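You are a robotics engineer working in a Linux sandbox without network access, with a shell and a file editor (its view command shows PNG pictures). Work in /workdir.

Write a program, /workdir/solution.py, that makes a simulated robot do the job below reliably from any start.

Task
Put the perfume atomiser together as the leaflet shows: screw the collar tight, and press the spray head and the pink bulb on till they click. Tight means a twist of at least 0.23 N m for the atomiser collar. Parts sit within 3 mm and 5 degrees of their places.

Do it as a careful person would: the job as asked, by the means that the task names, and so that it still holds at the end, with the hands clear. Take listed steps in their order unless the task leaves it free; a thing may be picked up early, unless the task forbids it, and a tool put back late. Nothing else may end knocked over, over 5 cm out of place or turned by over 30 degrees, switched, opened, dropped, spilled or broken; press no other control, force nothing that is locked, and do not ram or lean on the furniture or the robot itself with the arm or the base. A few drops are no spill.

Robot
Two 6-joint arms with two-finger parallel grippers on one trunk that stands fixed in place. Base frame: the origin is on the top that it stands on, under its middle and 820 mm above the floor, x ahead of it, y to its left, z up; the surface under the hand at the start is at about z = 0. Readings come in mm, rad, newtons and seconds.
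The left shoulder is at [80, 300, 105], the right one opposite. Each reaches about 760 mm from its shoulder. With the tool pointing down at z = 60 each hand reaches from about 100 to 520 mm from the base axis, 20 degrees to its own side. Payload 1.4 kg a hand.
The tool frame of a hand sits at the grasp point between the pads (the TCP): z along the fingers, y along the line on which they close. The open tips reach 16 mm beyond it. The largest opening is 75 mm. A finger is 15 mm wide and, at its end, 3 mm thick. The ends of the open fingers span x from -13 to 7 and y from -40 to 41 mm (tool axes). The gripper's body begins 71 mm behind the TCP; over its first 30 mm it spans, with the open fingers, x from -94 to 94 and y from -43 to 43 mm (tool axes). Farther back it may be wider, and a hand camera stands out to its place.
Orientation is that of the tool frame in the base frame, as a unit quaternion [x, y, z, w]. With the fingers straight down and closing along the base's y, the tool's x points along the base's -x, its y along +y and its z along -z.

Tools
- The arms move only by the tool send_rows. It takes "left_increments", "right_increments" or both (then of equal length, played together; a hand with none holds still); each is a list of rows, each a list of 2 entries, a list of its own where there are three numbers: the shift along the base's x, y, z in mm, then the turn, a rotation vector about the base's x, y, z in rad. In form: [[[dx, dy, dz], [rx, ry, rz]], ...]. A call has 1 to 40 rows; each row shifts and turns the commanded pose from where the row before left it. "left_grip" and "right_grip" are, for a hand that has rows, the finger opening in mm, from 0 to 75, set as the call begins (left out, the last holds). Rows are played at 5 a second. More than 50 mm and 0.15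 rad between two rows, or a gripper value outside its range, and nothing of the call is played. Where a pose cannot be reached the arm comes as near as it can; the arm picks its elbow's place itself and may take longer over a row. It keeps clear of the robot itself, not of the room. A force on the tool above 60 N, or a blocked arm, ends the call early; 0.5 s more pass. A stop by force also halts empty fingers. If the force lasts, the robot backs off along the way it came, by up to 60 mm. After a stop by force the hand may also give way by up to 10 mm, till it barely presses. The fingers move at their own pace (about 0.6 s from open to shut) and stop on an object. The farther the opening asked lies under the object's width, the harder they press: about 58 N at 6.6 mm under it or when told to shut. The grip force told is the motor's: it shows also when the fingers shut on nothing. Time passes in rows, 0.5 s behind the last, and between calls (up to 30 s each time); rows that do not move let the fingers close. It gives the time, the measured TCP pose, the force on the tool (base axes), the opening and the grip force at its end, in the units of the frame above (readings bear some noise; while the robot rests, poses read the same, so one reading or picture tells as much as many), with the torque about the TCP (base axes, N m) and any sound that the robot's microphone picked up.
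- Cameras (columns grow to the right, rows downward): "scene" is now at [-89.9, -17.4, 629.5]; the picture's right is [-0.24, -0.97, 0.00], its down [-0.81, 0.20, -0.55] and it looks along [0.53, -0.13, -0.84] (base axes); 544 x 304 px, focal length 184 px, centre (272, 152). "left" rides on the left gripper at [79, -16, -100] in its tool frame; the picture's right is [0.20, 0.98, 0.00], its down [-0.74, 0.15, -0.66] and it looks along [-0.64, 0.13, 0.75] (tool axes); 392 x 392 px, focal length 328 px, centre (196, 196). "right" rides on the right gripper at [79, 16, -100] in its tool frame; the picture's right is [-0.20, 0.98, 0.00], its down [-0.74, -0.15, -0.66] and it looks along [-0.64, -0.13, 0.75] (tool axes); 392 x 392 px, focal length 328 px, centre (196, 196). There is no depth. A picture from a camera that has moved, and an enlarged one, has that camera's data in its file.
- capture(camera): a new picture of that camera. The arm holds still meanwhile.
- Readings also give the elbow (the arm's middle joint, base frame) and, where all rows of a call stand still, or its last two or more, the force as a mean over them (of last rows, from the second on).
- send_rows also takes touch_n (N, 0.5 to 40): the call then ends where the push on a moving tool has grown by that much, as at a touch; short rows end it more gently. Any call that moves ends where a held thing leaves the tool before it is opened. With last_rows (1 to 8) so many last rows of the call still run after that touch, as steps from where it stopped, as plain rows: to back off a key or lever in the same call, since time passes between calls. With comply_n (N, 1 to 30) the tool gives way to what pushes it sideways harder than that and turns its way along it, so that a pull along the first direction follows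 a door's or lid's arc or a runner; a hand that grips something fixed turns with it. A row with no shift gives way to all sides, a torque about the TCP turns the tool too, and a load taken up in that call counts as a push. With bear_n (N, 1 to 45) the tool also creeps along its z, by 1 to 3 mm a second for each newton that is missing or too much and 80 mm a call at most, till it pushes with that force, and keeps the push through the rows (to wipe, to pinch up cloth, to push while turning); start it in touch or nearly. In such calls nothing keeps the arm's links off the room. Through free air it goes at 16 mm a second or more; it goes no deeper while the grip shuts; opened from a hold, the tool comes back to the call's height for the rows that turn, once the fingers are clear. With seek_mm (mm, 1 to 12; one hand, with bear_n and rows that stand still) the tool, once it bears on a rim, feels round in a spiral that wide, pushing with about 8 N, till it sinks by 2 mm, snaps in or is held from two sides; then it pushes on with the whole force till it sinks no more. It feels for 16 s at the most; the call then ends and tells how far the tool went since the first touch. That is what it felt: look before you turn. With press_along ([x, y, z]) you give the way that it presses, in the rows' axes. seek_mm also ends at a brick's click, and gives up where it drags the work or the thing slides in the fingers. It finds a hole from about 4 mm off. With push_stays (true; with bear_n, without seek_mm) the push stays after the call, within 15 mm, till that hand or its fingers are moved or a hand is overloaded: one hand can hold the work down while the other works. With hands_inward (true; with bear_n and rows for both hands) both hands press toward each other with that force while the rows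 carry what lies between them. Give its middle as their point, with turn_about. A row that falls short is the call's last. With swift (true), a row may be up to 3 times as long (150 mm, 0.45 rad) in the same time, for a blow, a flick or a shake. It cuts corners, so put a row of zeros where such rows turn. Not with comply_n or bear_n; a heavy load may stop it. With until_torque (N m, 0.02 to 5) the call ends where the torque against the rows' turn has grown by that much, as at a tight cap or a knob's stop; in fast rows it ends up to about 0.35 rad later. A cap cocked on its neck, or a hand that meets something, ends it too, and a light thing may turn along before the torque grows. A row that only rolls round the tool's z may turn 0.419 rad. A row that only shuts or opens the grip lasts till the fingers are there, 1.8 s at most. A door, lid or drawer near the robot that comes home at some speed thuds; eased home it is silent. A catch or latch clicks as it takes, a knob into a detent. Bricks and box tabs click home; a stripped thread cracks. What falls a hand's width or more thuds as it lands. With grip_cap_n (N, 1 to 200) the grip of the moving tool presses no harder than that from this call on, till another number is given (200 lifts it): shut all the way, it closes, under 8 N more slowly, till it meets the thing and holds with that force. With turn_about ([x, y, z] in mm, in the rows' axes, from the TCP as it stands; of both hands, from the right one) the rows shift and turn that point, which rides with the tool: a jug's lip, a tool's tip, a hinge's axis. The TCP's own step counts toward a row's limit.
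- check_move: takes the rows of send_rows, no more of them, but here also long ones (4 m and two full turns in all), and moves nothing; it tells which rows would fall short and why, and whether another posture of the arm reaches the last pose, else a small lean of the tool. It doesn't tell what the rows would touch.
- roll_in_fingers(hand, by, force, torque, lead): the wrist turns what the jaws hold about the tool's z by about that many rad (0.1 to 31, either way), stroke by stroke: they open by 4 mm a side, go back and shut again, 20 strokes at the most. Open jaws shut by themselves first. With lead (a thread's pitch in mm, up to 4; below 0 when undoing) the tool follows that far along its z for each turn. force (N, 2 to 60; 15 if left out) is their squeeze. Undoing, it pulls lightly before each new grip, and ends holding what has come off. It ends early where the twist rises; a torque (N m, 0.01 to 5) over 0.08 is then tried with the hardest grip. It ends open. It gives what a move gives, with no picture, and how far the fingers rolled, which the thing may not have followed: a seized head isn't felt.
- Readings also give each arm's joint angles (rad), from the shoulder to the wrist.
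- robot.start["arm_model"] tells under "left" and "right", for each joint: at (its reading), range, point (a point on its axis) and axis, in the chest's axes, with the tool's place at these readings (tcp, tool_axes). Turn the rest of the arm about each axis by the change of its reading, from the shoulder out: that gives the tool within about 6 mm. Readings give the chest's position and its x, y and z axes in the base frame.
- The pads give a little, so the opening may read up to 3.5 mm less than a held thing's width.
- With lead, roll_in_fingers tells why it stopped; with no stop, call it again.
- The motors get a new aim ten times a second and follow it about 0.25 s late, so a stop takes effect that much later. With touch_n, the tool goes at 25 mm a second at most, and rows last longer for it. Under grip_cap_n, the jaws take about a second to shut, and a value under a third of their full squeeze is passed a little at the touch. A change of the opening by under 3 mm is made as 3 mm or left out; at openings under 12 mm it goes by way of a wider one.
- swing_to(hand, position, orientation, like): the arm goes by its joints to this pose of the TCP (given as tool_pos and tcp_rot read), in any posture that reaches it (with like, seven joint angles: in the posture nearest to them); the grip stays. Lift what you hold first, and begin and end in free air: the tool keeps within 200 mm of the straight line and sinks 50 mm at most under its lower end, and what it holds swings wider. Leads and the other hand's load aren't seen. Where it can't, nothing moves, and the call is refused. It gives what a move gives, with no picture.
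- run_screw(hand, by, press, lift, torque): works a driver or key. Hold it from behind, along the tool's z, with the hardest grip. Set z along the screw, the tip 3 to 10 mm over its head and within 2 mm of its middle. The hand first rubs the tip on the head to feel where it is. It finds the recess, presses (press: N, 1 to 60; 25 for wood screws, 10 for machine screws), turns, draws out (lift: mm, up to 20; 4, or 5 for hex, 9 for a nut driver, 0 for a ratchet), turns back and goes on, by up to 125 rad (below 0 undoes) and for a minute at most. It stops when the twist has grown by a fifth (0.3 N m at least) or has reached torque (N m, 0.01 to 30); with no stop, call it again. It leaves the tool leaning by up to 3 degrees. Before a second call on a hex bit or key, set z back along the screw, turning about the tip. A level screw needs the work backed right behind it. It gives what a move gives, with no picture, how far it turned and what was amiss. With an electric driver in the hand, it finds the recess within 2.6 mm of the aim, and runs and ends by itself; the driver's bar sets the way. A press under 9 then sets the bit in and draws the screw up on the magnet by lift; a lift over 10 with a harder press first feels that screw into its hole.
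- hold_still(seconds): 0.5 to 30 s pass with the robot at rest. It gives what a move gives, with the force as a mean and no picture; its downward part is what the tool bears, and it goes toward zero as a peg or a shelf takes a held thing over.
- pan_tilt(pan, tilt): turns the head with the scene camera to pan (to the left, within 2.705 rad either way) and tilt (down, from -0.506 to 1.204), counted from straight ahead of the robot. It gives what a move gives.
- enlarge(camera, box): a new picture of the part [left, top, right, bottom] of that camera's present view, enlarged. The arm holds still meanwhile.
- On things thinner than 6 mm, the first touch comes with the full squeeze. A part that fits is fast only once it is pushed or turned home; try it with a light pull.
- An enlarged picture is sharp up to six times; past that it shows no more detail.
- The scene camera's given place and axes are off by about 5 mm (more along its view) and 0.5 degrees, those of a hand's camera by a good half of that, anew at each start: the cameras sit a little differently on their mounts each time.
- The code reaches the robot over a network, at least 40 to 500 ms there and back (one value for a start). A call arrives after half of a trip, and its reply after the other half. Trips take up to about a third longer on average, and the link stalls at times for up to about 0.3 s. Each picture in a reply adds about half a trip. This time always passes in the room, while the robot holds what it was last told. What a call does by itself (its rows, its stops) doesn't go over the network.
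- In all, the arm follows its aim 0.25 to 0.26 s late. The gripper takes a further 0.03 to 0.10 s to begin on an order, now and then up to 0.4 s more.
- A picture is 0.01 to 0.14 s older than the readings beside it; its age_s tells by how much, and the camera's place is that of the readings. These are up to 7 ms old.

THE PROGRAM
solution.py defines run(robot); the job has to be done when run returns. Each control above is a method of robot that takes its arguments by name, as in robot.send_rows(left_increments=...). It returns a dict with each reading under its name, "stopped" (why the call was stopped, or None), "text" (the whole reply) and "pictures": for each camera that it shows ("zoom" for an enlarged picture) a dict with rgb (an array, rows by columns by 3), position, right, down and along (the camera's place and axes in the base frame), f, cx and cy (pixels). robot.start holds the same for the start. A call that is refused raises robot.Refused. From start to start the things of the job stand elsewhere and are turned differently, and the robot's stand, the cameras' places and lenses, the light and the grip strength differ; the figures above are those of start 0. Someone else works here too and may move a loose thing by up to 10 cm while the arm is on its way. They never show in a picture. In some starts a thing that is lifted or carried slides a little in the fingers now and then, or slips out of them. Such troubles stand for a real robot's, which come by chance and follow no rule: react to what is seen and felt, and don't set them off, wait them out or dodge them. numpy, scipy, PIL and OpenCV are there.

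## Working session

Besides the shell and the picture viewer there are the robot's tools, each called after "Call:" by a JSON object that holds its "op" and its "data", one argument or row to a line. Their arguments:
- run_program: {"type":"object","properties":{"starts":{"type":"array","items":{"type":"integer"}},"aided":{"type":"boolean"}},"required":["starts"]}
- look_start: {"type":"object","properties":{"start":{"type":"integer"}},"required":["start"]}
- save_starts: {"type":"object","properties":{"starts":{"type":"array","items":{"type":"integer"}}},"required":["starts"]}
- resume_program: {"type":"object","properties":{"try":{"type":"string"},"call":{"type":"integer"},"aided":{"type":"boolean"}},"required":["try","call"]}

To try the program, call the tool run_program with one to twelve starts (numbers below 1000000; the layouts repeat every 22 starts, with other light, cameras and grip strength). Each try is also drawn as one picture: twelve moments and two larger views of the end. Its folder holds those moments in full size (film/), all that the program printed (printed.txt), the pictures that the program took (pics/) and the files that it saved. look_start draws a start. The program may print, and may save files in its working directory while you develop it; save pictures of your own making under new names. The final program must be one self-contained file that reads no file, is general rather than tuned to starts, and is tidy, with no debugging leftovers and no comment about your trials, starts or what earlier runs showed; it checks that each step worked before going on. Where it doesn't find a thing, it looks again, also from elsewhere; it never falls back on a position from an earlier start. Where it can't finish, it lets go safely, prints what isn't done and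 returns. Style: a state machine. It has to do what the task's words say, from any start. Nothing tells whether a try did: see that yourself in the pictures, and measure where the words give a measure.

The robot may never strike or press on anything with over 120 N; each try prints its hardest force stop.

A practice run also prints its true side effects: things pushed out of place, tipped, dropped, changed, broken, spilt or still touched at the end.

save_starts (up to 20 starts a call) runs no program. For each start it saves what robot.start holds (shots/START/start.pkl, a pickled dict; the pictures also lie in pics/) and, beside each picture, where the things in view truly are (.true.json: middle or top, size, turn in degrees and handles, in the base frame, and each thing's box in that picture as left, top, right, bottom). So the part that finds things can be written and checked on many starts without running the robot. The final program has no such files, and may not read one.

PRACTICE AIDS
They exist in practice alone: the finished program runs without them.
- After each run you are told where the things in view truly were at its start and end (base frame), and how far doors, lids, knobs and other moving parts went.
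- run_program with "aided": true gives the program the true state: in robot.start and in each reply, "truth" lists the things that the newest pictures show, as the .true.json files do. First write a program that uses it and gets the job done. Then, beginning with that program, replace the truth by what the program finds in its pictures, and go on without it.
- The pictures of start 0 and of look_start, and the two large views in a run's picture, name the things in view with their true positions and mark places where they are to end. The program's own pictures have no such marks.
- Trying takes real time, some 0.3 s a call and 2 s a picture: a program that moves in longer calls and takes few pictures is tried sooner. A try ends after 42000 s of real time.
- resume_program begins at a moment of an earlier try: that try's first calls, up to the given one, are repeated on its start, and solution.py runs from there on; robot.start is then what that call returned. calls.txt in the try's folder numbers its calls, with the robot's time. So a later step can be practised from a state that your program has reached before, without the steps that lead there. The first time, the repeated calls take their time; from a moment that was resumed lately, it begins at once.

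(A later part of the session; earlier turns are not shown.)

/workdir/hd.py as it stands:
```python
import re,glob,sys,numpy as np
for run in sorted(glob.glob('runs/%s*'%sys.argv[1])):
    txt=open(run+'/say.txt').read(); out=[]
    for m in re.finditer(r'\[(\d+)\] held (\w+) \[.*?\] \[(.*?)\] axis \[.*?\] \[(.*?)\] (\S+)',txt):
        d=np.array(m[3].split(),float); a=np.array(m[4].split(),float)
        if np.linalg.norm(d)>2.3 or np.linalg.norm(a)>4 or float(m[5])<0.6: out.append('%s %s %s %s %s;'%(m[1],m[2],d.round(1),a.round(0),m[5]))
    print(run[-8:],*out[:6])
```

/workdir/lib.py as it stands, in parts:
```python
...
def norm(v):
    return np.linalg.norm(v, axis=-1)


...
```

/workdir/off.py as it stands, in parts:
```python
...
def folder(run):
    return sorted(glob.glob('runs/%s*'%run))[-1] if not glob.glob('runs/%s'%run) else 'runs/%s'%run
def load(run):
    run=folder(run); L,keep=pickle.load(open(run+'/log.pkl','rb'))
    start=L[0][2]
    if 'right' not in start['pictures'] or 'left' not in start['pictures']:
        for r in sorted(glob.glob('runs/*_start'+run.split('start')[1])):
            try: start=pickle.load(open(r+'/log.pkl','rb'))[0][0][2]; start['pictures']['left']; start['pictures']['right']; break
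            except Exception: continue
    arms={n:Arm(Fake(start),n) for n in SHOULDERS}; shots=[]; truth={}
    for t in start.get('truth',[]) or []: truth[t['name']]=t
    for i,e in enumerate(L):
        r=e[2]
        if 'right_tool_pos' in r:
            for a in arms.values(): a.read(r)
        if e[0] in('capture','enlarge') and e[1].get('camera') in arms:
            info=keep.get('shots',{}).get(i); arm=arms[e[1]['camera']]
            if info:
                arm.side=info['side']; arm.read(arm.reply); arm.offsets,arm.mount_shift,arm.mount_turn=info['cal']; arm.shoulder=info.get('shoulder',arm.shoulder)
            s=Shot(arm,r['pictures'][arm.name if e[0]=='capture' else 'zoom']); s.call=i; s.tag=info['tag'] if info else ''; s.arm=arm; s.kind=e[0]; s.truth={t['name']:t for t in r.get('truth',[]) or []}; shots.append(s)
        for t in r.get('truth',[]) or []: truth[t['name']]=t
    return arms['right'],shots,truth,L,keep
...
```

Call:
{"op": "run_program", "data": {
  "starts": [0,16,9,10,11,12],
  "aided": true
}}

```text
start 0: the program ran to its end; ended at 781 s after 386 calls; force stops 0; side effects: none; picture: runs/036_start0/film.png
truly, at the start (base frame, mm): cut glass flacon middle [265.0, -125.0, 49.0], turned 137.0 degrees; atomiser collar middle [275.0, -312.0, 18.0], turned 102.0 degrees; spray head middle [202.0, -384.0, 35.0], turned -97.0 degrees; atomiser bulb middle [229.0, -459.0, 47.0], turned -97.0 degrees; curling wand switch middle [180.0, -579.0, 44.0], turned to -0.0 degrees (shut 0.0, open 50.0); hot roller middle [361.0, 256.0, 30.0], turned 83.0 degrees; cleaner start button middle [445.0, 337.0, 25.0], slid to -0.0 (shut 0.0, open 3.0); curling wand middle [174.0, -679.0, 18.0], turned -97.0 degrees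; ultrasonic cleaner lid middle [522.0, 378.0, 99.0], turned to -0.0 degrees (shut 0.0, open 100.0); ultrasonic cleaner middle [518.0, 379.0, 47.0], turned -97.0 degrees; hair dryer middle [327.0, 169.0, 35.0], turned -97.0 degrees; rechargeable cell middle [285.0, -592.0, 8.0], turned -77.0 degrees; hair dryer cord middle [577.0, 272.0, 55.0]; roller heater lid middle [513.0, 133.0, 101.0], turned to -0.0 degrees (shut 0.0, open 95.0); roller heater middle [513.0, 133.0, 35.0], turned -97.0 degrees; atomiser leaflet middle [349.0, 517.0, 132.0], turned -98.0 degrees
truly, at the end (base frame, mm): cut glass flacon middle [290.0, -149.0, 49.0], turned -49.0 degrees; dip tube middle [290.0, -149.0, 73.0], turned 88.0 degrees; atomiser collar middle [290.0, -149.0, 89.0], turned 64.0 degrees; spray head middle [285.0, -153.0, 120.0], turned -49.0 degrees; atomiser bulb middle [291.0, -148.0, 154.0], turned -23.0 degrees; atomiser parts board middle [252.0, -305.0, 36.0], turned -96.0 degrees; nail lamp button middle [477.0, -357.0, 108.0], slid to -0.0 (shut 0.0, open 3.0); rechargeable cell middle [285.0, -592.0, 8.0], turned -77.0 degrees; curling wand cord middle [453.0, -526.0, 49.0]; nail lamp middle [464.0, -300.0, 52.0], turned -97.0 degrees; curling wand middle [174.0, -679.0, 18.0], turned -97.0 degrees; toothbrush charger middle [468.0, -481.0, 17.0], turned -97.0 degrees; hair dryer middle [327.0, 169.0, 35.0], turned -97.0 degrees; hot roller middle [361.0, 256.0, 30.0], turned 83.0 degrees; sprung minus contact middle [407.0, -615.0, 24.0], slid to -0.0 (shut 0.0, open 4.0); roller heater lid middle [513.0, 133.0, 101.0], turned to -0.0 degrees (shut 0.0, open 95.0)
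truly, parts that move: curling wand switch turns from 0 (shut) to 50 (open) degrees: -0 at the start, -0 to -0 on the way, -0 at the end; cleaner start button slides from 0 (shut) to 3 (open) mm: -0 at the start, -0 to -0 on the way, -0 at the end; ultrasonic cleaner lid turns from 0 (shut) to 100 (open) degrees: -0 at the start, -0 to -0 on the way, -0 at the end; roller heater lid turns from 0 (shut) to 95 (open) degrees: -0 at the start, -0 to -0 on the way, -0 at the end; roller heater switch turns from 0 (shut) to 50 (open) degrees: -0 at the start, -0 to -0 on the way, -0 at the end; wax heat dial turns from 0 (shut) to 140 (open) degrees: 0 at the start, 0 to 0 on the way, 0 at the end; hair dryer switch turns from 0 (shut) to 50 (open) degrees: -0 at the start, -0 to -0 on the way, -0 at the end; nail lamp button slides from 0 (shut) to 3 (open) mm: -0 at the start, -0 to -0 on the way, -0 at the end
The atomiser is put together.

start 16: the program ran to its end; ended at 831 s after 406 calls; force stops 0; side effects: none; picture: runs/036_start16/film.png
truly, at the start (base frame, mm): cut glass flacon middle [333.0, -180.0, 40.0], turned 163.0 degrees; atomiser collar middle [339.0, -349.0, 11.0], turned -41.0 degrees; atomiser bulb middle [228.0, -481.0, 39.0], turned -100.0 degrees; nail lamp middle [472.0, -345.0, 46.0], turned -100.0 degrees; atomiser leaflet middle [417.0, 488.0, 126.0], turned -101.0 degrees; atomiser parts board middle [260.0, -337.0, 28.0], turned -100.0 degrees; wax heat dial middle [414.0, -121.0, 33.0], turned to 0.0 degrees (shut 0.0, open 140.0); wax warmer middle [501.0, -137.0, 31.0], turned -101.0 degrees; nail lamp cord middle [603.0, -290.0, 74.0]; curling wand cord middle [445.0, -571.0, 42.0]; toothbrush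 charger plug middle [579.0, -497.0, 253.0], turned -100.0 degrees; hot roller middle [408.0, 216.0, 23.0], turned 80.0 degrees; wax warmer cord middle [640.0, -91.0, 76.0]; cleaner start button middle [497.0, 291.0, 18.0], slid to -0.0 (shut 0.0, open 3.0); hair dryer middle [368.0, 131.0, 29.0], turned -100.0 degrees; wax warmer plug middle [652.0, -104.0, 253.0], turned -100.0 degrees
truly, at the end (base frame, mm): cut glass flacon middle [332.0, -183.0, 40.0], turned -51.0 degrees; dip tube middle [331.0, -183.0, 63.0], turned 68.0 degrees; atomiser collar middle [332.0, -183.0, 78.0], turned -158.0 degrees; spray head middle [326.0, -187.0, 108.0], turned -51.0 degrees; atomiser bulb middle [331.0, -183.0, 141.0], turned -25.0 degrees; atomiser parts board middle [260.0, -337.0, 28.0], turned -100.0 degrees; curling wand switch middle [170.0, -605.0, 37.0], turned to -0.0 degrees (shut 0.0, open 50.0); nail lamp middle [472.0, -345.0, 46.0], turned -100.0 degrees; curling wand cord middle [445.0, -571.0, 42.0]; rechargeable cell middle [273.0, -625.0, 1.0], turned -80.0 degrees; toothbrush charger middle [464.0, -527.0, 10.0], turned -101.0 degrees; hair dryer middle [368.0, 131.0, 29.0], turned -100.0 degrees; hot roller middle [408.0, 216.0, 23.0], turned 80.0 degrees; toothbrush charger cord middle [567.0, -482.0, 78.0]; curling wand middle [156.0, -704.0, 11.0], turned -100.0 degrees; wax heat dial middle [414.0, -121.0, 33.0], turned to 0.0 degrees (shut 0.0, open 140.0)
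truly, parts that move: wax heat dial turns from 0 (shut) to 140 (open) degrees: 0 at the start, 0 to 0 on the way, 0 at the end; cleaner start button slides from 0 (shut) to 3 (open) mm: -0 at the start, -0 to -0 on the way, -0 at the end; ultrasonic cleaner lid turns from 0 (shut) to 100 (open) degrees: -0 at the start, -0 to -0 on the way, -0 at the end; hair dryer switch turns from 0 (shut) to 50 (open) degrees: -0 at the start, -0 to -0 on the way, -0 at the end; roller heater switch turns from 0 (shut) to 50 (open) degrees: -0 at the start, -0 to -0 on the way, -0 at the end; roller heater lid turns from 0 (shut) to 95 (open) degrees: -0 at the start, -0 to -0 on the way, -0 at the end; curling wand switch turns from 0 (shut) to 50 (open) degrees: -0 at the start, -0 to -0 on the way, -0 at the end; sprung minus contact slides from 0 (shut) to 4 (open) mm: -0 at the start, -0 to -0 on the way, -0 at the end
The atomiser is put together.

start 9: the program ran to its end; ended at 711 s after 349 calls; force stops 0; side effects: none; picture: runs/036_start9/film.png
truly, at the start (base frame, mm): cut glass flacon middle [324.0, -30.0, 46.0], turned 177.0 degrees; dip tube middle [289.0, 28.0, 53.0], turned -81.0 degrees; sealing ring middle [233.0, 19.0, 18.0], turned -81.0 degrees; atomiser bulb middle [296.0, -213.0, 44.0], turned -81.0 degrees; roller heater switch middle [400.0, 338.0, 26.0], turned to -0.0 degrees (shut 0.0, open 50.0); curling wand switch middle [327.0, -352.0, 42.0], turned to -0.0 degrees (shut 0.0, open 50.0); rechargeable cell middle [431.0, -337.0, 6.0], turned -61.0 degrees; wax heat dial middle [396.0, 185.0, 38.0], turned to 0.0 degrees (shut 0.0, open 140.0); roller heater lid middle [457.0, 423.0, 99.0], turned to -0.0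 degrees (shut 0.0, open 95.0); wax warmer middle [483.0, 199.0, 35.0], turned -81.0 degrees; curling wand middle [347.0, -450.0, 16.0], turned -81.0 degrees; roller heater middle [457.0, 423.0, 33.0], turned -81.0 degrees; sprung minus contact middle [555.0, -326.0, 22.0], slid to -0.0 (shut 0.0, open 4.0); curling wand cord middle [575.0, -228.0, 47.0]; battery charger middle [568.0, -324.0, 12.0], turned -81.0 degrees; wax warmer cord middle [599.0, 289.0, 81.0]
truly, at the end (base frame, mm): cut glass flacon middle [236.0, -55.0, 46.0], turned -17.0 degrees; dip tube middle [236.0, -55.0, 69.0], turned 89.0 degrees; atomiser collar middle [236.0, -55.0, 85.0], turned 104.0 degrees; spray head middle [234.0, -61.0, 116.0], turned -17.0 degrees; atomiser bulb middle [236.0, -54.0, 149.0], turned -48.0 degrees; curling wand switch middle [327.0, -352.0, 42.0], turned to -0.0 degrees (shut 0.0, open 50.0); curling wand middle [347.0, -450.0, 16.0], turned -81.0 degrees; lavender oil bottle pump middle [468.0, -517.0, 154.0], slid to -0.0 (shut 0.0, open 14.0); rechargeable cell middle [431.0, -337.0, 6.0], turned -61.0 degrees; lavender oil bottle middle [474.0, -516.0, 64.0], turned -81.0 degrees; rose face cloth middle [170.0, -618.0, 0.0], its own corners [[300.0, -734.0, 0.0], [288.0, -496.0, 0.0], [47.0, -506.0, 0.0], [59.0, -744.0, 0.0]], 100% lying open; wax heat dial middle [396.0, 185.0, 38.0], turned to 0.0 degrees (shut 0.0, open 140.0); wax warmer plug middle [614.0, 281.0, 258.0], turned -81.0 degrees; diffuser button middle [534.0, -491.0, 19.0], slid to -0.0 (shut 0.0, open 3.0); roller heater lid middle [457.0, 423.0, 99.0], turned to -0.0 degrees (shut 0.0, open 95.0); sprung minus contact middle [555.0, -326.0, 22.0], slid to -0.0 (shut 0.0, open 4.0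)
truly, parts that move: roller heater switch turns from 0 (shut) to 50 (open) degrees: -0 at the start, -0 to -0 on the way, -0 at the end; curling wand switch turns from 0 (shut) to 50 (open) degrees: -0 at the start, -0 to -0 on the way, -0 at the end; wax heat dial turns from 0 (shut) to 140 (open) degrees: 0 at the start, 0 to 0 on the way, 0 at the end; roller heater lid turns from 0 (shut) to 95 (open) degrees: -0 at the start, -0 to -0 on the way, -0 at the end; sprung minus contact slides from 0 (shut) to 4 (open) mm: -0 at the start, -0 to -0 on the way, -0 at the end; hair dryer switch turns from 0 (shut) to 50 (open) degrees: -0 at the start, -0 to -0 on the way, -0 at the end; wide middle drawer slides from 0 (shut) to 240 (open) mm: 39.8 at the start, 39.8 to 39.8 on the way, 39.8 at the end; nail lamp button slides from 0 (shut) to 3 (open) mm: -0 at the start, -0 to -0 on the way, -0 at the end
The atomiser is put together.

start 10: the program ran to its end; ended at 846 s after 439 calls; force stops 0; side effects: none; picture: runs/036_start10/film.png
truly, at the start (base frame, mm): cut glass flacon middle [361.0, 15.0, 40.0], turned -122.0 degrees; atomiser collar middle [360.0, -129.0, 12.0], turned -165.0 degrees; spray head middle [310.0, -238.0, 27.0], turned -81.0 degrees; atomiser bulb middle [351.0, -296.0, 38.0], turned -81.0 degrees; roller heater lid middle [496.0, 321.0, 97.0], turned to -0.0 degrees (shut 0.0, open 95.0); roller heater switch middle [436.0, 237.0, 23.0], turned to -0.0 degrees (shut 0.0, open 50.0); roller heater middle [497.0, 321.0, 30.0], turned -83.0 degrees; hair dryer middle [307.0, 311.0, 31.0], turned -83.0 degrees; hot roller middle [319.0, 404.0, 25.0], turned 97.0 degrees; rechargeable cell middle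 [449.0, -438.0, 4.0], turned -63.0 degrees; atomiser parts board middle [334.0, -157.0, 28.0], turned -81.0 degrees; curling wand cord middle [597.0, -334.0, 44.0]; hair dryer cord middle [525.0, 472.0, 51.0]; toothbrush charger middle [601.0, -286.0, 12.0], turned -83.0 degrees; curling wand middle [362.0, -549.0, 13.0], turned -83.0 degrees; wax warmer middle [516.0, 96.0, 33.0], turned -83.0 degrees
truly, at the end (base frame, mm): cut glass flacon middle [263.0, -30.0, 40.0], turned -17.0 degrees; dip tube middle [262.0, -29.0, 61.0], turned 8.0 degrees; atomiser collar middle [263.0, -30.0, 76.0], turned 51.0 degrees; spray head middle [260.0, -35.0, 104.0], turned -17.0 degrees; atomiser bulb middle [262.0, -29.0, 134.0], turned -29.0 degrees; curling wand switch middle [345.0, -450.0, 40.0], turned to -0.0 degrees (shut 0.0, open 50.0); curling wand middle [362.0, -549.0, 13.0], turned -83.0 degrees; rechargeable cell middle [449.0, -438.0, 4.0], turned -63.0 degrees; atomiser parts board middle [328.0, -162.0, 28.0], turned -85.0 degrees; roller heater lid middle [496.0, 321.0, 97.0], turned to -0.0 degrees (shut 0.0, open 95.0); roller drawer middle [147.0, -403.0, -127.0], slid to 0.0 (shut 0.0, open 240.0); hair dryer middle [307.0, 311.0, 31.0], turned -83.0 degrees; lavender oil bottle pump middle [481.0, -619.0, 152.0], slid to -0.0 (shut 0.0, open 14.0); roller heater switch middle [436.0, 237.0, 23.0], turned to -0.0 degrees (shut 0.0, open 50.0); wax warmer plug middle [649.0, 174.0, 255.0], turned -83.0 degrees; lavender oil bottle middle [487.0, -618.0, 62.0], turned -83.0 degrees
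truly, parts that move: roller heater lid turns from 0 (shut) to 95 (open) degrees: -0 at the start, -0 to -0 on the way, -0 at the end; roller heater switch turns from 0 (shut) to 50 (open) degrees: -0 at the start, -0 to -0 on the way, -0 at the end; wax heat dial turns from 0 (shut) to 140 (open) degrees: 0 at the start, 0 to 0 on the way, 0 at the end; wide middle drawer slides from 0 (shut) to 240 (open) mm: 0 at the start, 0 to 0 on the way, 0 at the end; curling wand switch turns from 0 (shut) to 50 (open) degrees: -0 at the start, -0 to -0 on the way, -0 at the end; hair dryer switch turns from 0 (shut) to 50 (open) degrees: -0 at the start, -0 to -0 on the way, -0 at the end; cleaner start button slides from 0 (shut) to 3 (open) mm: -0 at the start, -0 to -0 on the way, -0 at the end; nail lamp button slides from 0 (shut) to 3 (open) mm: -0 at the start, -0 to -0 on the way, -0 at the end
The atomiser is put together.

start 11: the program ran to its end; ended at 752 s after 371 calls; force stops 0; side effects: none; picture: runs/036_start11/film.png
truly, at the start (base frame, mm): cut glass flacon middle [231.0, -71.0, 37.0], turned -153.0 degrees; dip tube middle [311.0, 4.0, 44.0], turned -86.0 degrees; atomiser collar middle [365.0, -21.0, 8.0], turned -54.0 degrees; spray head middle [261.0, -164.0, 23.0], turned -86.0 degrees; roller heater switch middle [434.0, 306.0, 18.0], turned to -0.0 degrees (shut 0.0, open 50.0); roller heater lid middle [501.0, 383.0, 92.0], turned to -0.0 degrees (shut 0.0, open 95.0); rechargeable cell middle [382.0, -367.0, -1.0], turned -68.0 degrees; wax heat dial middle [412.0, 155.0, 30.0], turned to 0.0 degrees (shut 0.0, open 140.0); curling wand cord middle [539.0, -277.0, 39.0]; curling wand switch middle [277.0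, -369.0, 35.0], turned to -0.0 degrees (shut 0.0, open 50.0); roller heater middle [502.0, 383.0, 25.0], turned -88.0 degrees; sprung minus contact middle [507.0, -372.0, 14.0], slid to -0.0 (shut 0.0, open 4.0); hair dryer middle [312.0, 392.0, 26.0], turned -88.0 degrees; battery charger middle [520.0, -371.0, 4.0], turned -88.0 degrees; wax warmer middle [500.0, 158.0, 28.0], turned -88.0 degrees; toothbrush charger middle [547.0, -230.0, 7.0], turned -88.0 degrees
truly, at the end (base frame, mm): cut glass flacon middle [221.0, -79.0, 37.0], turned -20.0 degrees; dip tube middle [221.0, -79.0, 60.0], turned 53.0 degrees; atomiser collar middle [221.0, -79.0, 75.0], turned 26.0 degrees; spray head middle [219.0, -84.0, 104.0], turned -19.0 degrees; atomiser bulb middle [221.0, -77.0, 136.0], turned -50.0 degrees; curling wand switch middle [277.0, -369.0, 35.0], turned to -0.0 degrees (shut 0.0, open 50.0); curling wand middle [285.0, -469.0, 9.0], turned -88.0 degrees; rechargeable cell middle [382.0, -367.0, -1.0], turned -68.0 degrees; lavender oil bottle pump middle [397.0, -551.0, 147.0], slid to -0.0 (shut 0.0, open 14.0); lavender oil bottle middle [403.0, -550.0, 57.0], turned -88.0 degrees; sprung minus contact middle [507.0, -372.0, 14.0], slid to -0.0 (shut 0.0, open 4.0); diffuser button middle [465.0, -533.0, 11.0], slid to -0.0 (shut 0.0, open 3.0); battery charger middle [520.0, -371.0, 4.0], turned -88.0 degrees; rose face cloth middle [89.0, -614.0, -7.0], its own corners [[204.0, -746.0, -7.0], [221.0, -507.0, -7.0], [-20.0, -488.0, -7.0], [-37.0, -726.0, -7.0]], 100% lying open; oil diffuser lid middle [537.0, -531.0, 99.0], turned to -0.0 degrees (shut 0.0, open 100.0); wax heat dial middle [412.0, 155.0, 30.0], turned to 0.0 degrees (shut 0.0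, open 140.0)
truly, parts that move: roller heater switch turns from 0 (shut) to 50 (open) degrees: -0 at the start, -0 to -0 on the way, -0 at the end; roller heater lid turns from 0 (shut) to 95 (open) degrees: -0 at the start, -0 to -0 on the way, -0 at the end; wax heat dial turns from 0 (shut) to 140 (open) degrees: 0 at the start, 0 to 0 on the way, 0 at the end; curling wand switch turns from 0 (shut) to 50 (open) degrees: -0 at the start, -0 to -0 on the way, -0 at the end; sprung minus contact slides from 0 (shut) to 4 (open) mm: -0 at the start, -0 to -0 on the way, -0 at the end; ultrasonic cleaner lid turns from 0 (shut) to 100 (open) degrees: -0 at the start, -0 to -0 on the way, -0 at the end; nail lamp button slides from 0 (shut) to 3 (open) mm: -0 at the start, -0 to -0 on the way, -0 at the end; hair dryer switch turns from 0 (shut) to 50 (open) degrees: -0 at the start, -0 to -0 on the way, -0 at the end
The atomiser is put together.

start 12: the program ran to its end; ended at 654 s after 352 calls; force stops 0; side effects: none; picture: runs/036_start12/film.png
truly, at the start (base frame, mm): cut glass flacon middle [296.0, -175.0, 40.0], turned 99.0 degrees; dip tube middle [301.0, -76.0, 48.0], turned -103.0 degrees; atomiser collar middle [231.0, -139.0, 10.0], turned 177.0 degrees; spray head middle [198.0, -228.0, 26.0], turned -103.0 degrees; atomiser bulb middle [216.0, -305.0, 39.0], turned -103.0 degrees; hair dryer middle [416.0, 298.0, 27.0], turned -102.0 degrees; hair dryer switch middle [440.0, 327.0, 39.0], turned to -0.0 degrees (shut 0.0, open 50.0); nail lamp button middle [515.0, -239.0, 100.0], slid to -0.0 (shut 0.0, open 3.0); hot roller middle [459.0, 381.0, 22.0], turned 78.0 degrees; curling wand cord middle [474.0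, -406.0, 41.0]; toothbrush charger middle [494.0, -362.0, 9.0], turned -102.0 degrees; roller heater switch middle [513.0, 186.0, 20.0], turned to -0.0 degrees (shut 0.0, open 50.0); nail lamp middle [507.0, -181.0, 44.0], turned -102.0 degrees; roller heater lid middle [597.0, 244.0, 93.0], turned to -0.0 degrees (shut 0.0, open 95.0); toothbrush charger cord middle [597.0, -320.0, 76.0]; roller heater middle [598.0, 244.0, 27.0], turned -102.0 degrees
truly, at the end (base frame, mm): cut glass flacon middle [286.0, -165.0, 40.0], turned -49.0 degrees; dip tube middle [286.0, -165.0, 64.0], turned 109.0 degrees; atomiser collar middle [286.0, -165.0, 80.0], turned 113.0 degrees; spray head middle [281.0, -170.0, 112.0], turned -49.0 degrees; atomiser bulb middle [287.0, -164.0, 145.0], turned -165.0 degrees; curling wand switch middle [197.0, -432.0, 36.0], turned to -0.0 degrees (shut 0.0, open 50.0); rechargeable cell middle [300.0, -455.0, 0.0], turned -82.0 degrees; curling wand middle [181.0, -531.0, 10.0], turned -102.0 degrees; sprung minus contact middle [420.0, -490.0, 16.0], slid to -0.0 (shut 0.0, open 4.0); curling wand cord middle [474.0, -406.0, 41.0]; battery charger middle [433.0, -493.0, 6.0], turned -102.0 degrees; lavender oil bottle middle [276.0, -638.0, 58.0], turned -102.0 degrees; atomiser parts board middle [255.0, -156.0, 28.0], turned -103.0 degrees; toothbrush charger middle [494.0, -362.0, 9.0], turned -102.0 degrees; nail lamp button middle [515.0, -239.0, 100.0], slid to -0.0 (shut 0.0, open 3.0); diffuser button middle [341.0, -637.0, 13.0], slid to -0.0 (shut 0.0, open 3.0)
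truly, parts that move: hair dryer switch turns from 0 (shut) to 50 (open) degrees: -0 at the start, -0 to -0 on the way, -0 at the end; nail lamp button slides from 0 (shut) to 3 (open) mm: -0 at the start, -0 to -0 on the way, -0 at the end; roller heater switch turns from 0 (shut) to 50 (open) degrees: -0 at the start, -0 to -0 on the way, -0 at the end; roller heater lid turns from 0 (shut) to 95 (open) degrees: -0 at the start, -0 to -0 on the way, -0 at the end; wax heat dial turns from 0 (shut) to 140 (open) degrees: 0 at the start, 0 to 0 on the way, 0 at the end; curling wand switch turns from 0 (shut) to 50 (open) degrees: -0 at the start, -0 to -0 on the way, -0 at the end; ultrasonic cleaner lid turns from 0 (shut) to 100 (open) degrees: -0 at the start, -0 to -0 on the way, -0 at the end; cleaner start button slides from 0 (shut) to 3 (open) mm: -0 at the start, -0 to -0 on the way, -0 at the end
The atomiser is put together.
```

```bash
cd /workdir; ./sm 036 700; python3 hd.py 036
```

```text
036_start0 [40]carry0.00 Et5 s-0.1 Er13 s-0.0 see(0.00) 
  [110]!take:the collar is not where it was expected overview [125]stand_up Ec4 s4.2 s3.2 s2.1 s1.2 s0.1 [239]carry-2.60 [272]twist T0.59/-0.51 s-0.5 Eh7 <snap> s-0.4y-0.6 Eb10 <snap> s1.9 [385]finish
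036_start10 [40]carry0.00 Et5 s-0.2 Er17 s0.3 see(0.01) 
  [120]!take:the collar is not where it was expected overview Ec1 Ec4 s4.7 s4.1 s2.9 s1.7 s0.7 s0.2 [263]carry-2.60 [283]carry-0.29 [317]twist T0.49/-0.48 s-0.0 Eh6 <snap> s-0.5y0.2 see(0.30) 
  [378]!take:the bulb is not where it was expected overview Eb10 <snap> s0.4 [438]finish
036_start11 Et13 s0.5 Er13 s0.3 [107]stand_up Ec4 s5.5 s4.2 s3.0 s2.0 s1.0 s0.3 [229]carry-2.60 [244]carry0.23 [274]twist T0.53/-0.49 s0.1 Eh6 <snap> s0.1y0.1 Eb5 <snap> s2.0 [370]finish
036_start12 Et12 s-0.2 Er11 s-0.3 Ec7 s4.9 s3.7 s2.4 s1.6 s0.5 s0.6 [222]carry-0.27 [254]twist T0.61/-0.59 s0.2 Eh8 <snap> s-0.6y0.9 Eb7 <snap> s2.6 [351]finish
036_start16 Et8 s0.5 Er5 s-0.6 [102]stand_up Ec3 Ec7 s5.5 s4.6 s3.6 s2.1 s1.2 s-0.0 [249]carry-2.60 [269]carry-0.64 [308]twist T0.54/-0.43 s-0.5 Eh7 <snap> s-1.0y-1.2 Eb6 <snap> s0.6 [405]finish
036_start9 [40]carry0.00 Et7 s0.4 Er5 s-0.7 Ec5 s4.5 s2.9 s2.2 s0.9 s0.3 s0.3 [227]carry-0.71 [259]twist T0.45/-0.51 s-0.4 Eh10 <snap> s-0.3y-0.3 Eb7 <snap> s2.0 [348]finish
6_start0
_start10 98 ring [ 1.7 -1.9 -0.8] [-1. -0.] 0.93;
_start11
_start12
_start16 169 collar [-1.3 -0.8  2. ] [-1.  0.] 0.90;
6_start9
```

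```bash
cd /workdir && cat > tr.py <<'EOF'
"""tr.py RUN: final tilts and jumps of things in truth"""
from off import *
import sys
N=dict(f='cut glass flacon',t='dip tube',r='sealing ring',c='atomiser collar',h='spray head',b='atomiser bulb')
for run in sorted(glob.glob('runs/%s*'%sys.argv[1])):
    L,keep=pickle.load(open(run+'/log.pkl','rb')); T={}; ev=[]; at={}
    for i,e in enumerate(L):
        for t in e[2].get('truth',None) or []:
            n=t['name']; o=T.get(n)
            if o and n not in N.values() and 'cord' not in n and (norm(np.subtract(o['centre'],t['centre']))>1.9 or abs(o.get('yaw',0)-t.get('yaw',0))>1.5): ev.append('%d-%d %s %s %d;'%(at[n],i,n,np.subtract(t['centre'],o['centre']),t.get('yaw',0)-o.get('yaw',0)))
            T[n]=t; at[n]=i
    f=T[N['f']]
    print(run[-7:],*['%s%d%s'%(k,T[n]['tilt'],np.subtract(T[n]['centre'],f['centre'])[:2].astype(int).tolist() if k in 'tb' else '') for k,n in N.items() if n in T],*ev)
EOF
python3 tr.py 03[456]; W=150 ./sy 036_start10 | grep -E "^\[(9[0-9]|10[0-3])\]" | cut -c1-140; grep -h "held bulb" runs/036*/say.txt | cut -c1-120
```

```text
_start2 f0 t0[0, 0] r0 c0 h3 b81[244, -300]
_start3 f0 t0[0, -1] r0 c0 h1 b1[0, 0] 310-358 atomiser leaflet [-11.  33.   0.] -2;
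_start4 f0 t0[0, 0] r0 c0 h2 b2[1, 2]
_start5 f0 t0[0, 95] r0 c23 h0 b0[-56, -120]
_start0 f0 t0[23, -95] r0 c0 h0 b0[-36, -334]
start16 f0 t0[-33, -78] r0 c0 h0 b0[-105, -301]
_start5 f0 t0[0, 0] r0 c0 h1 b1[0, 0]
_start6 f0 t0[0, -1] r0 c0 h5 b5[-148, -435] 439-440 atomiser parts board [ 35. -38.   0.] -5; 463-464 atomiser parts board [-9. -2.  0.] 3;
_start7 f0 t0[0, 0] r0 c0 h1 b1[0, 1]
_start8 f0 t0[0, -1] r0 c0 h2 b2[1, 0]
_start0 f0 t0[0, 0] r0 c0 h2 b2[1, 1]
start10 f0 t0[-1, 1] r0 c0 h1 b1[-1, 1] 95-96 atomiser parts board [-7. -6.  0.] -4;
start11 f0 t0[0, 0] r0 c0 h2 b2[0, 2] 114-115 atomiser parts board [2. 4. 0.] -1;
start12 f0 t0[0, 0] r0 c0 h2 b2[1, 1]
start16 f0 t0[-1, 0] r0 c0 h1 b1[-1, 0]
_start9 f0 t0[0, 0] r0 c0 h2 b2[0, 1]
[91] see ring [286.2 -76.54 14.78] [ 1.08 0.89 -0.01] yaw -80.3 0.96
[96] gripped tcp [286.5 -78.03 28.47] off [ 0.3 -1.49 -0.21] F [ 0.6 -1. 2. ] T [-0.07 -0.09 0.24] open 15.40
[98] held ring [ 2.07 -0.17 12.81] [ 1.67 -1.88 -0.85] axis [-2.61 -1.65] [-1.22 -0.18] 0.93
[98] STATE enter ['ring'] call 98 t 199 real 254 cpu 27
[100] held ring [ 1.89 -0.07 13.24] [-0.17 0.1 0.42] axis [-2.62 -1.78] [-0.01 -0.13] 0.91
[101] see flacon [257.1 -23.3 5.69] [ 2.29 -0.18 0.4 ] yaw 13.0 0.60
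[355] held bulb [ 9.37 -0.26 35.88] [-0.41 -0.33 -0.03] axis [-30.16  -0.2 ] [-0.57 -0.29] 0.79
[357] held bulb [ 9.22 -0.47 35.68] [-0.15 -0.21 -0.21] axis [-29.87  -0.03] [0.29 0.17] 0.77
[405] held bulb [ 8.72 -0.19 33.34] [ 0.57 -0.7   0.27] axis [-32.78  -0.61] [-3.36 -0.4 ] 0.81
[407] held bulb [ 8.71 -0.04 33.52] [-0.01  0.15  0.19] axis [-33.66  -0.68] [-0.88 -0.07] 0.79
[346] held bulb [ 9.3  -0.15 35.29] [-0.62  0.35  0.05] axis [-30.04  -1.01] [-0.39 -0.54] 0.81
[348] held bulb [ 9.87 -0.17 35.02] [ 0.57 -0.01 -0.27] axis [-31.7   -1.04] [-1.66 -0.03] 0.72
[332] held bulb [ 9.69  0.41 35.92] [0.12 0.65 0.18] axis [-29.72  -0.41] [-0.35 -0.62] 0.76
[334] held bulb [ 9.21 -0.48 36.35] [-0.48 -0.89  0.43] axis [-29.85  -0.2 ] [-0.13  0.2 ] 0.73
[387] held bulb [ 9.97 -0.8  35.69] [-0.12 -0.36 -0.3 ] axis [-32.01   0.35] [-2.72  0.14] 0.84
[389] held bulb [ 9.93 -0.35 35.45] [-0.04  0.45 -0.25] axis [-32.82   0.26] [-0.8  -0.08] 0.82
[325] held bulb [ 9.28  0.47 34.99] [-1.09  0.58 -0.58] axis [-29.61  -0.85] [ 0.03 -0.55] 0.69
[327] held bulb [10.92  0.73 34.68] [ 1.64  0.26 -0.31] axis [-31.53  -1.44] [-1.91 -0.59] 0.81
```

```bash
cd /workdir && ls && wc -l src/*.py
```

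```text
build.py
cal.pkl
dev.py
dev1.py
dev2.py
dev3.py
dev4.py
dev5.py
dev6.py
dev7.py
dev8.py
devlib.py
ed.py
hd.py
kin.py
lab.py
lib.py
lib0.py
lib1.py
mont.py
off.py
old
pics
prof.py
runs
shots
show.py
sm
solution.py
src
st6.py
st7.py
st8.py
start0
stiff.py
study.py
study2.py
study3.py
study4.py
study5.py
sy
t.py
tab.py
tr.py
two.py
v
  147 src/a_kin.py
  223 src/b_arm.py
   92 src/c_shot.py
  164 src/d_board.py
  221 src/e_shape.py
   55 src/f_kit.py
  106 src/g_room.py
   37 src/h_survey.py
   76 src/i_search.py
  251 src/j_scene.py
  150 src/k_1plan.py
  460 src/k_2job.py
   34 src/log.py
 2016 total
```

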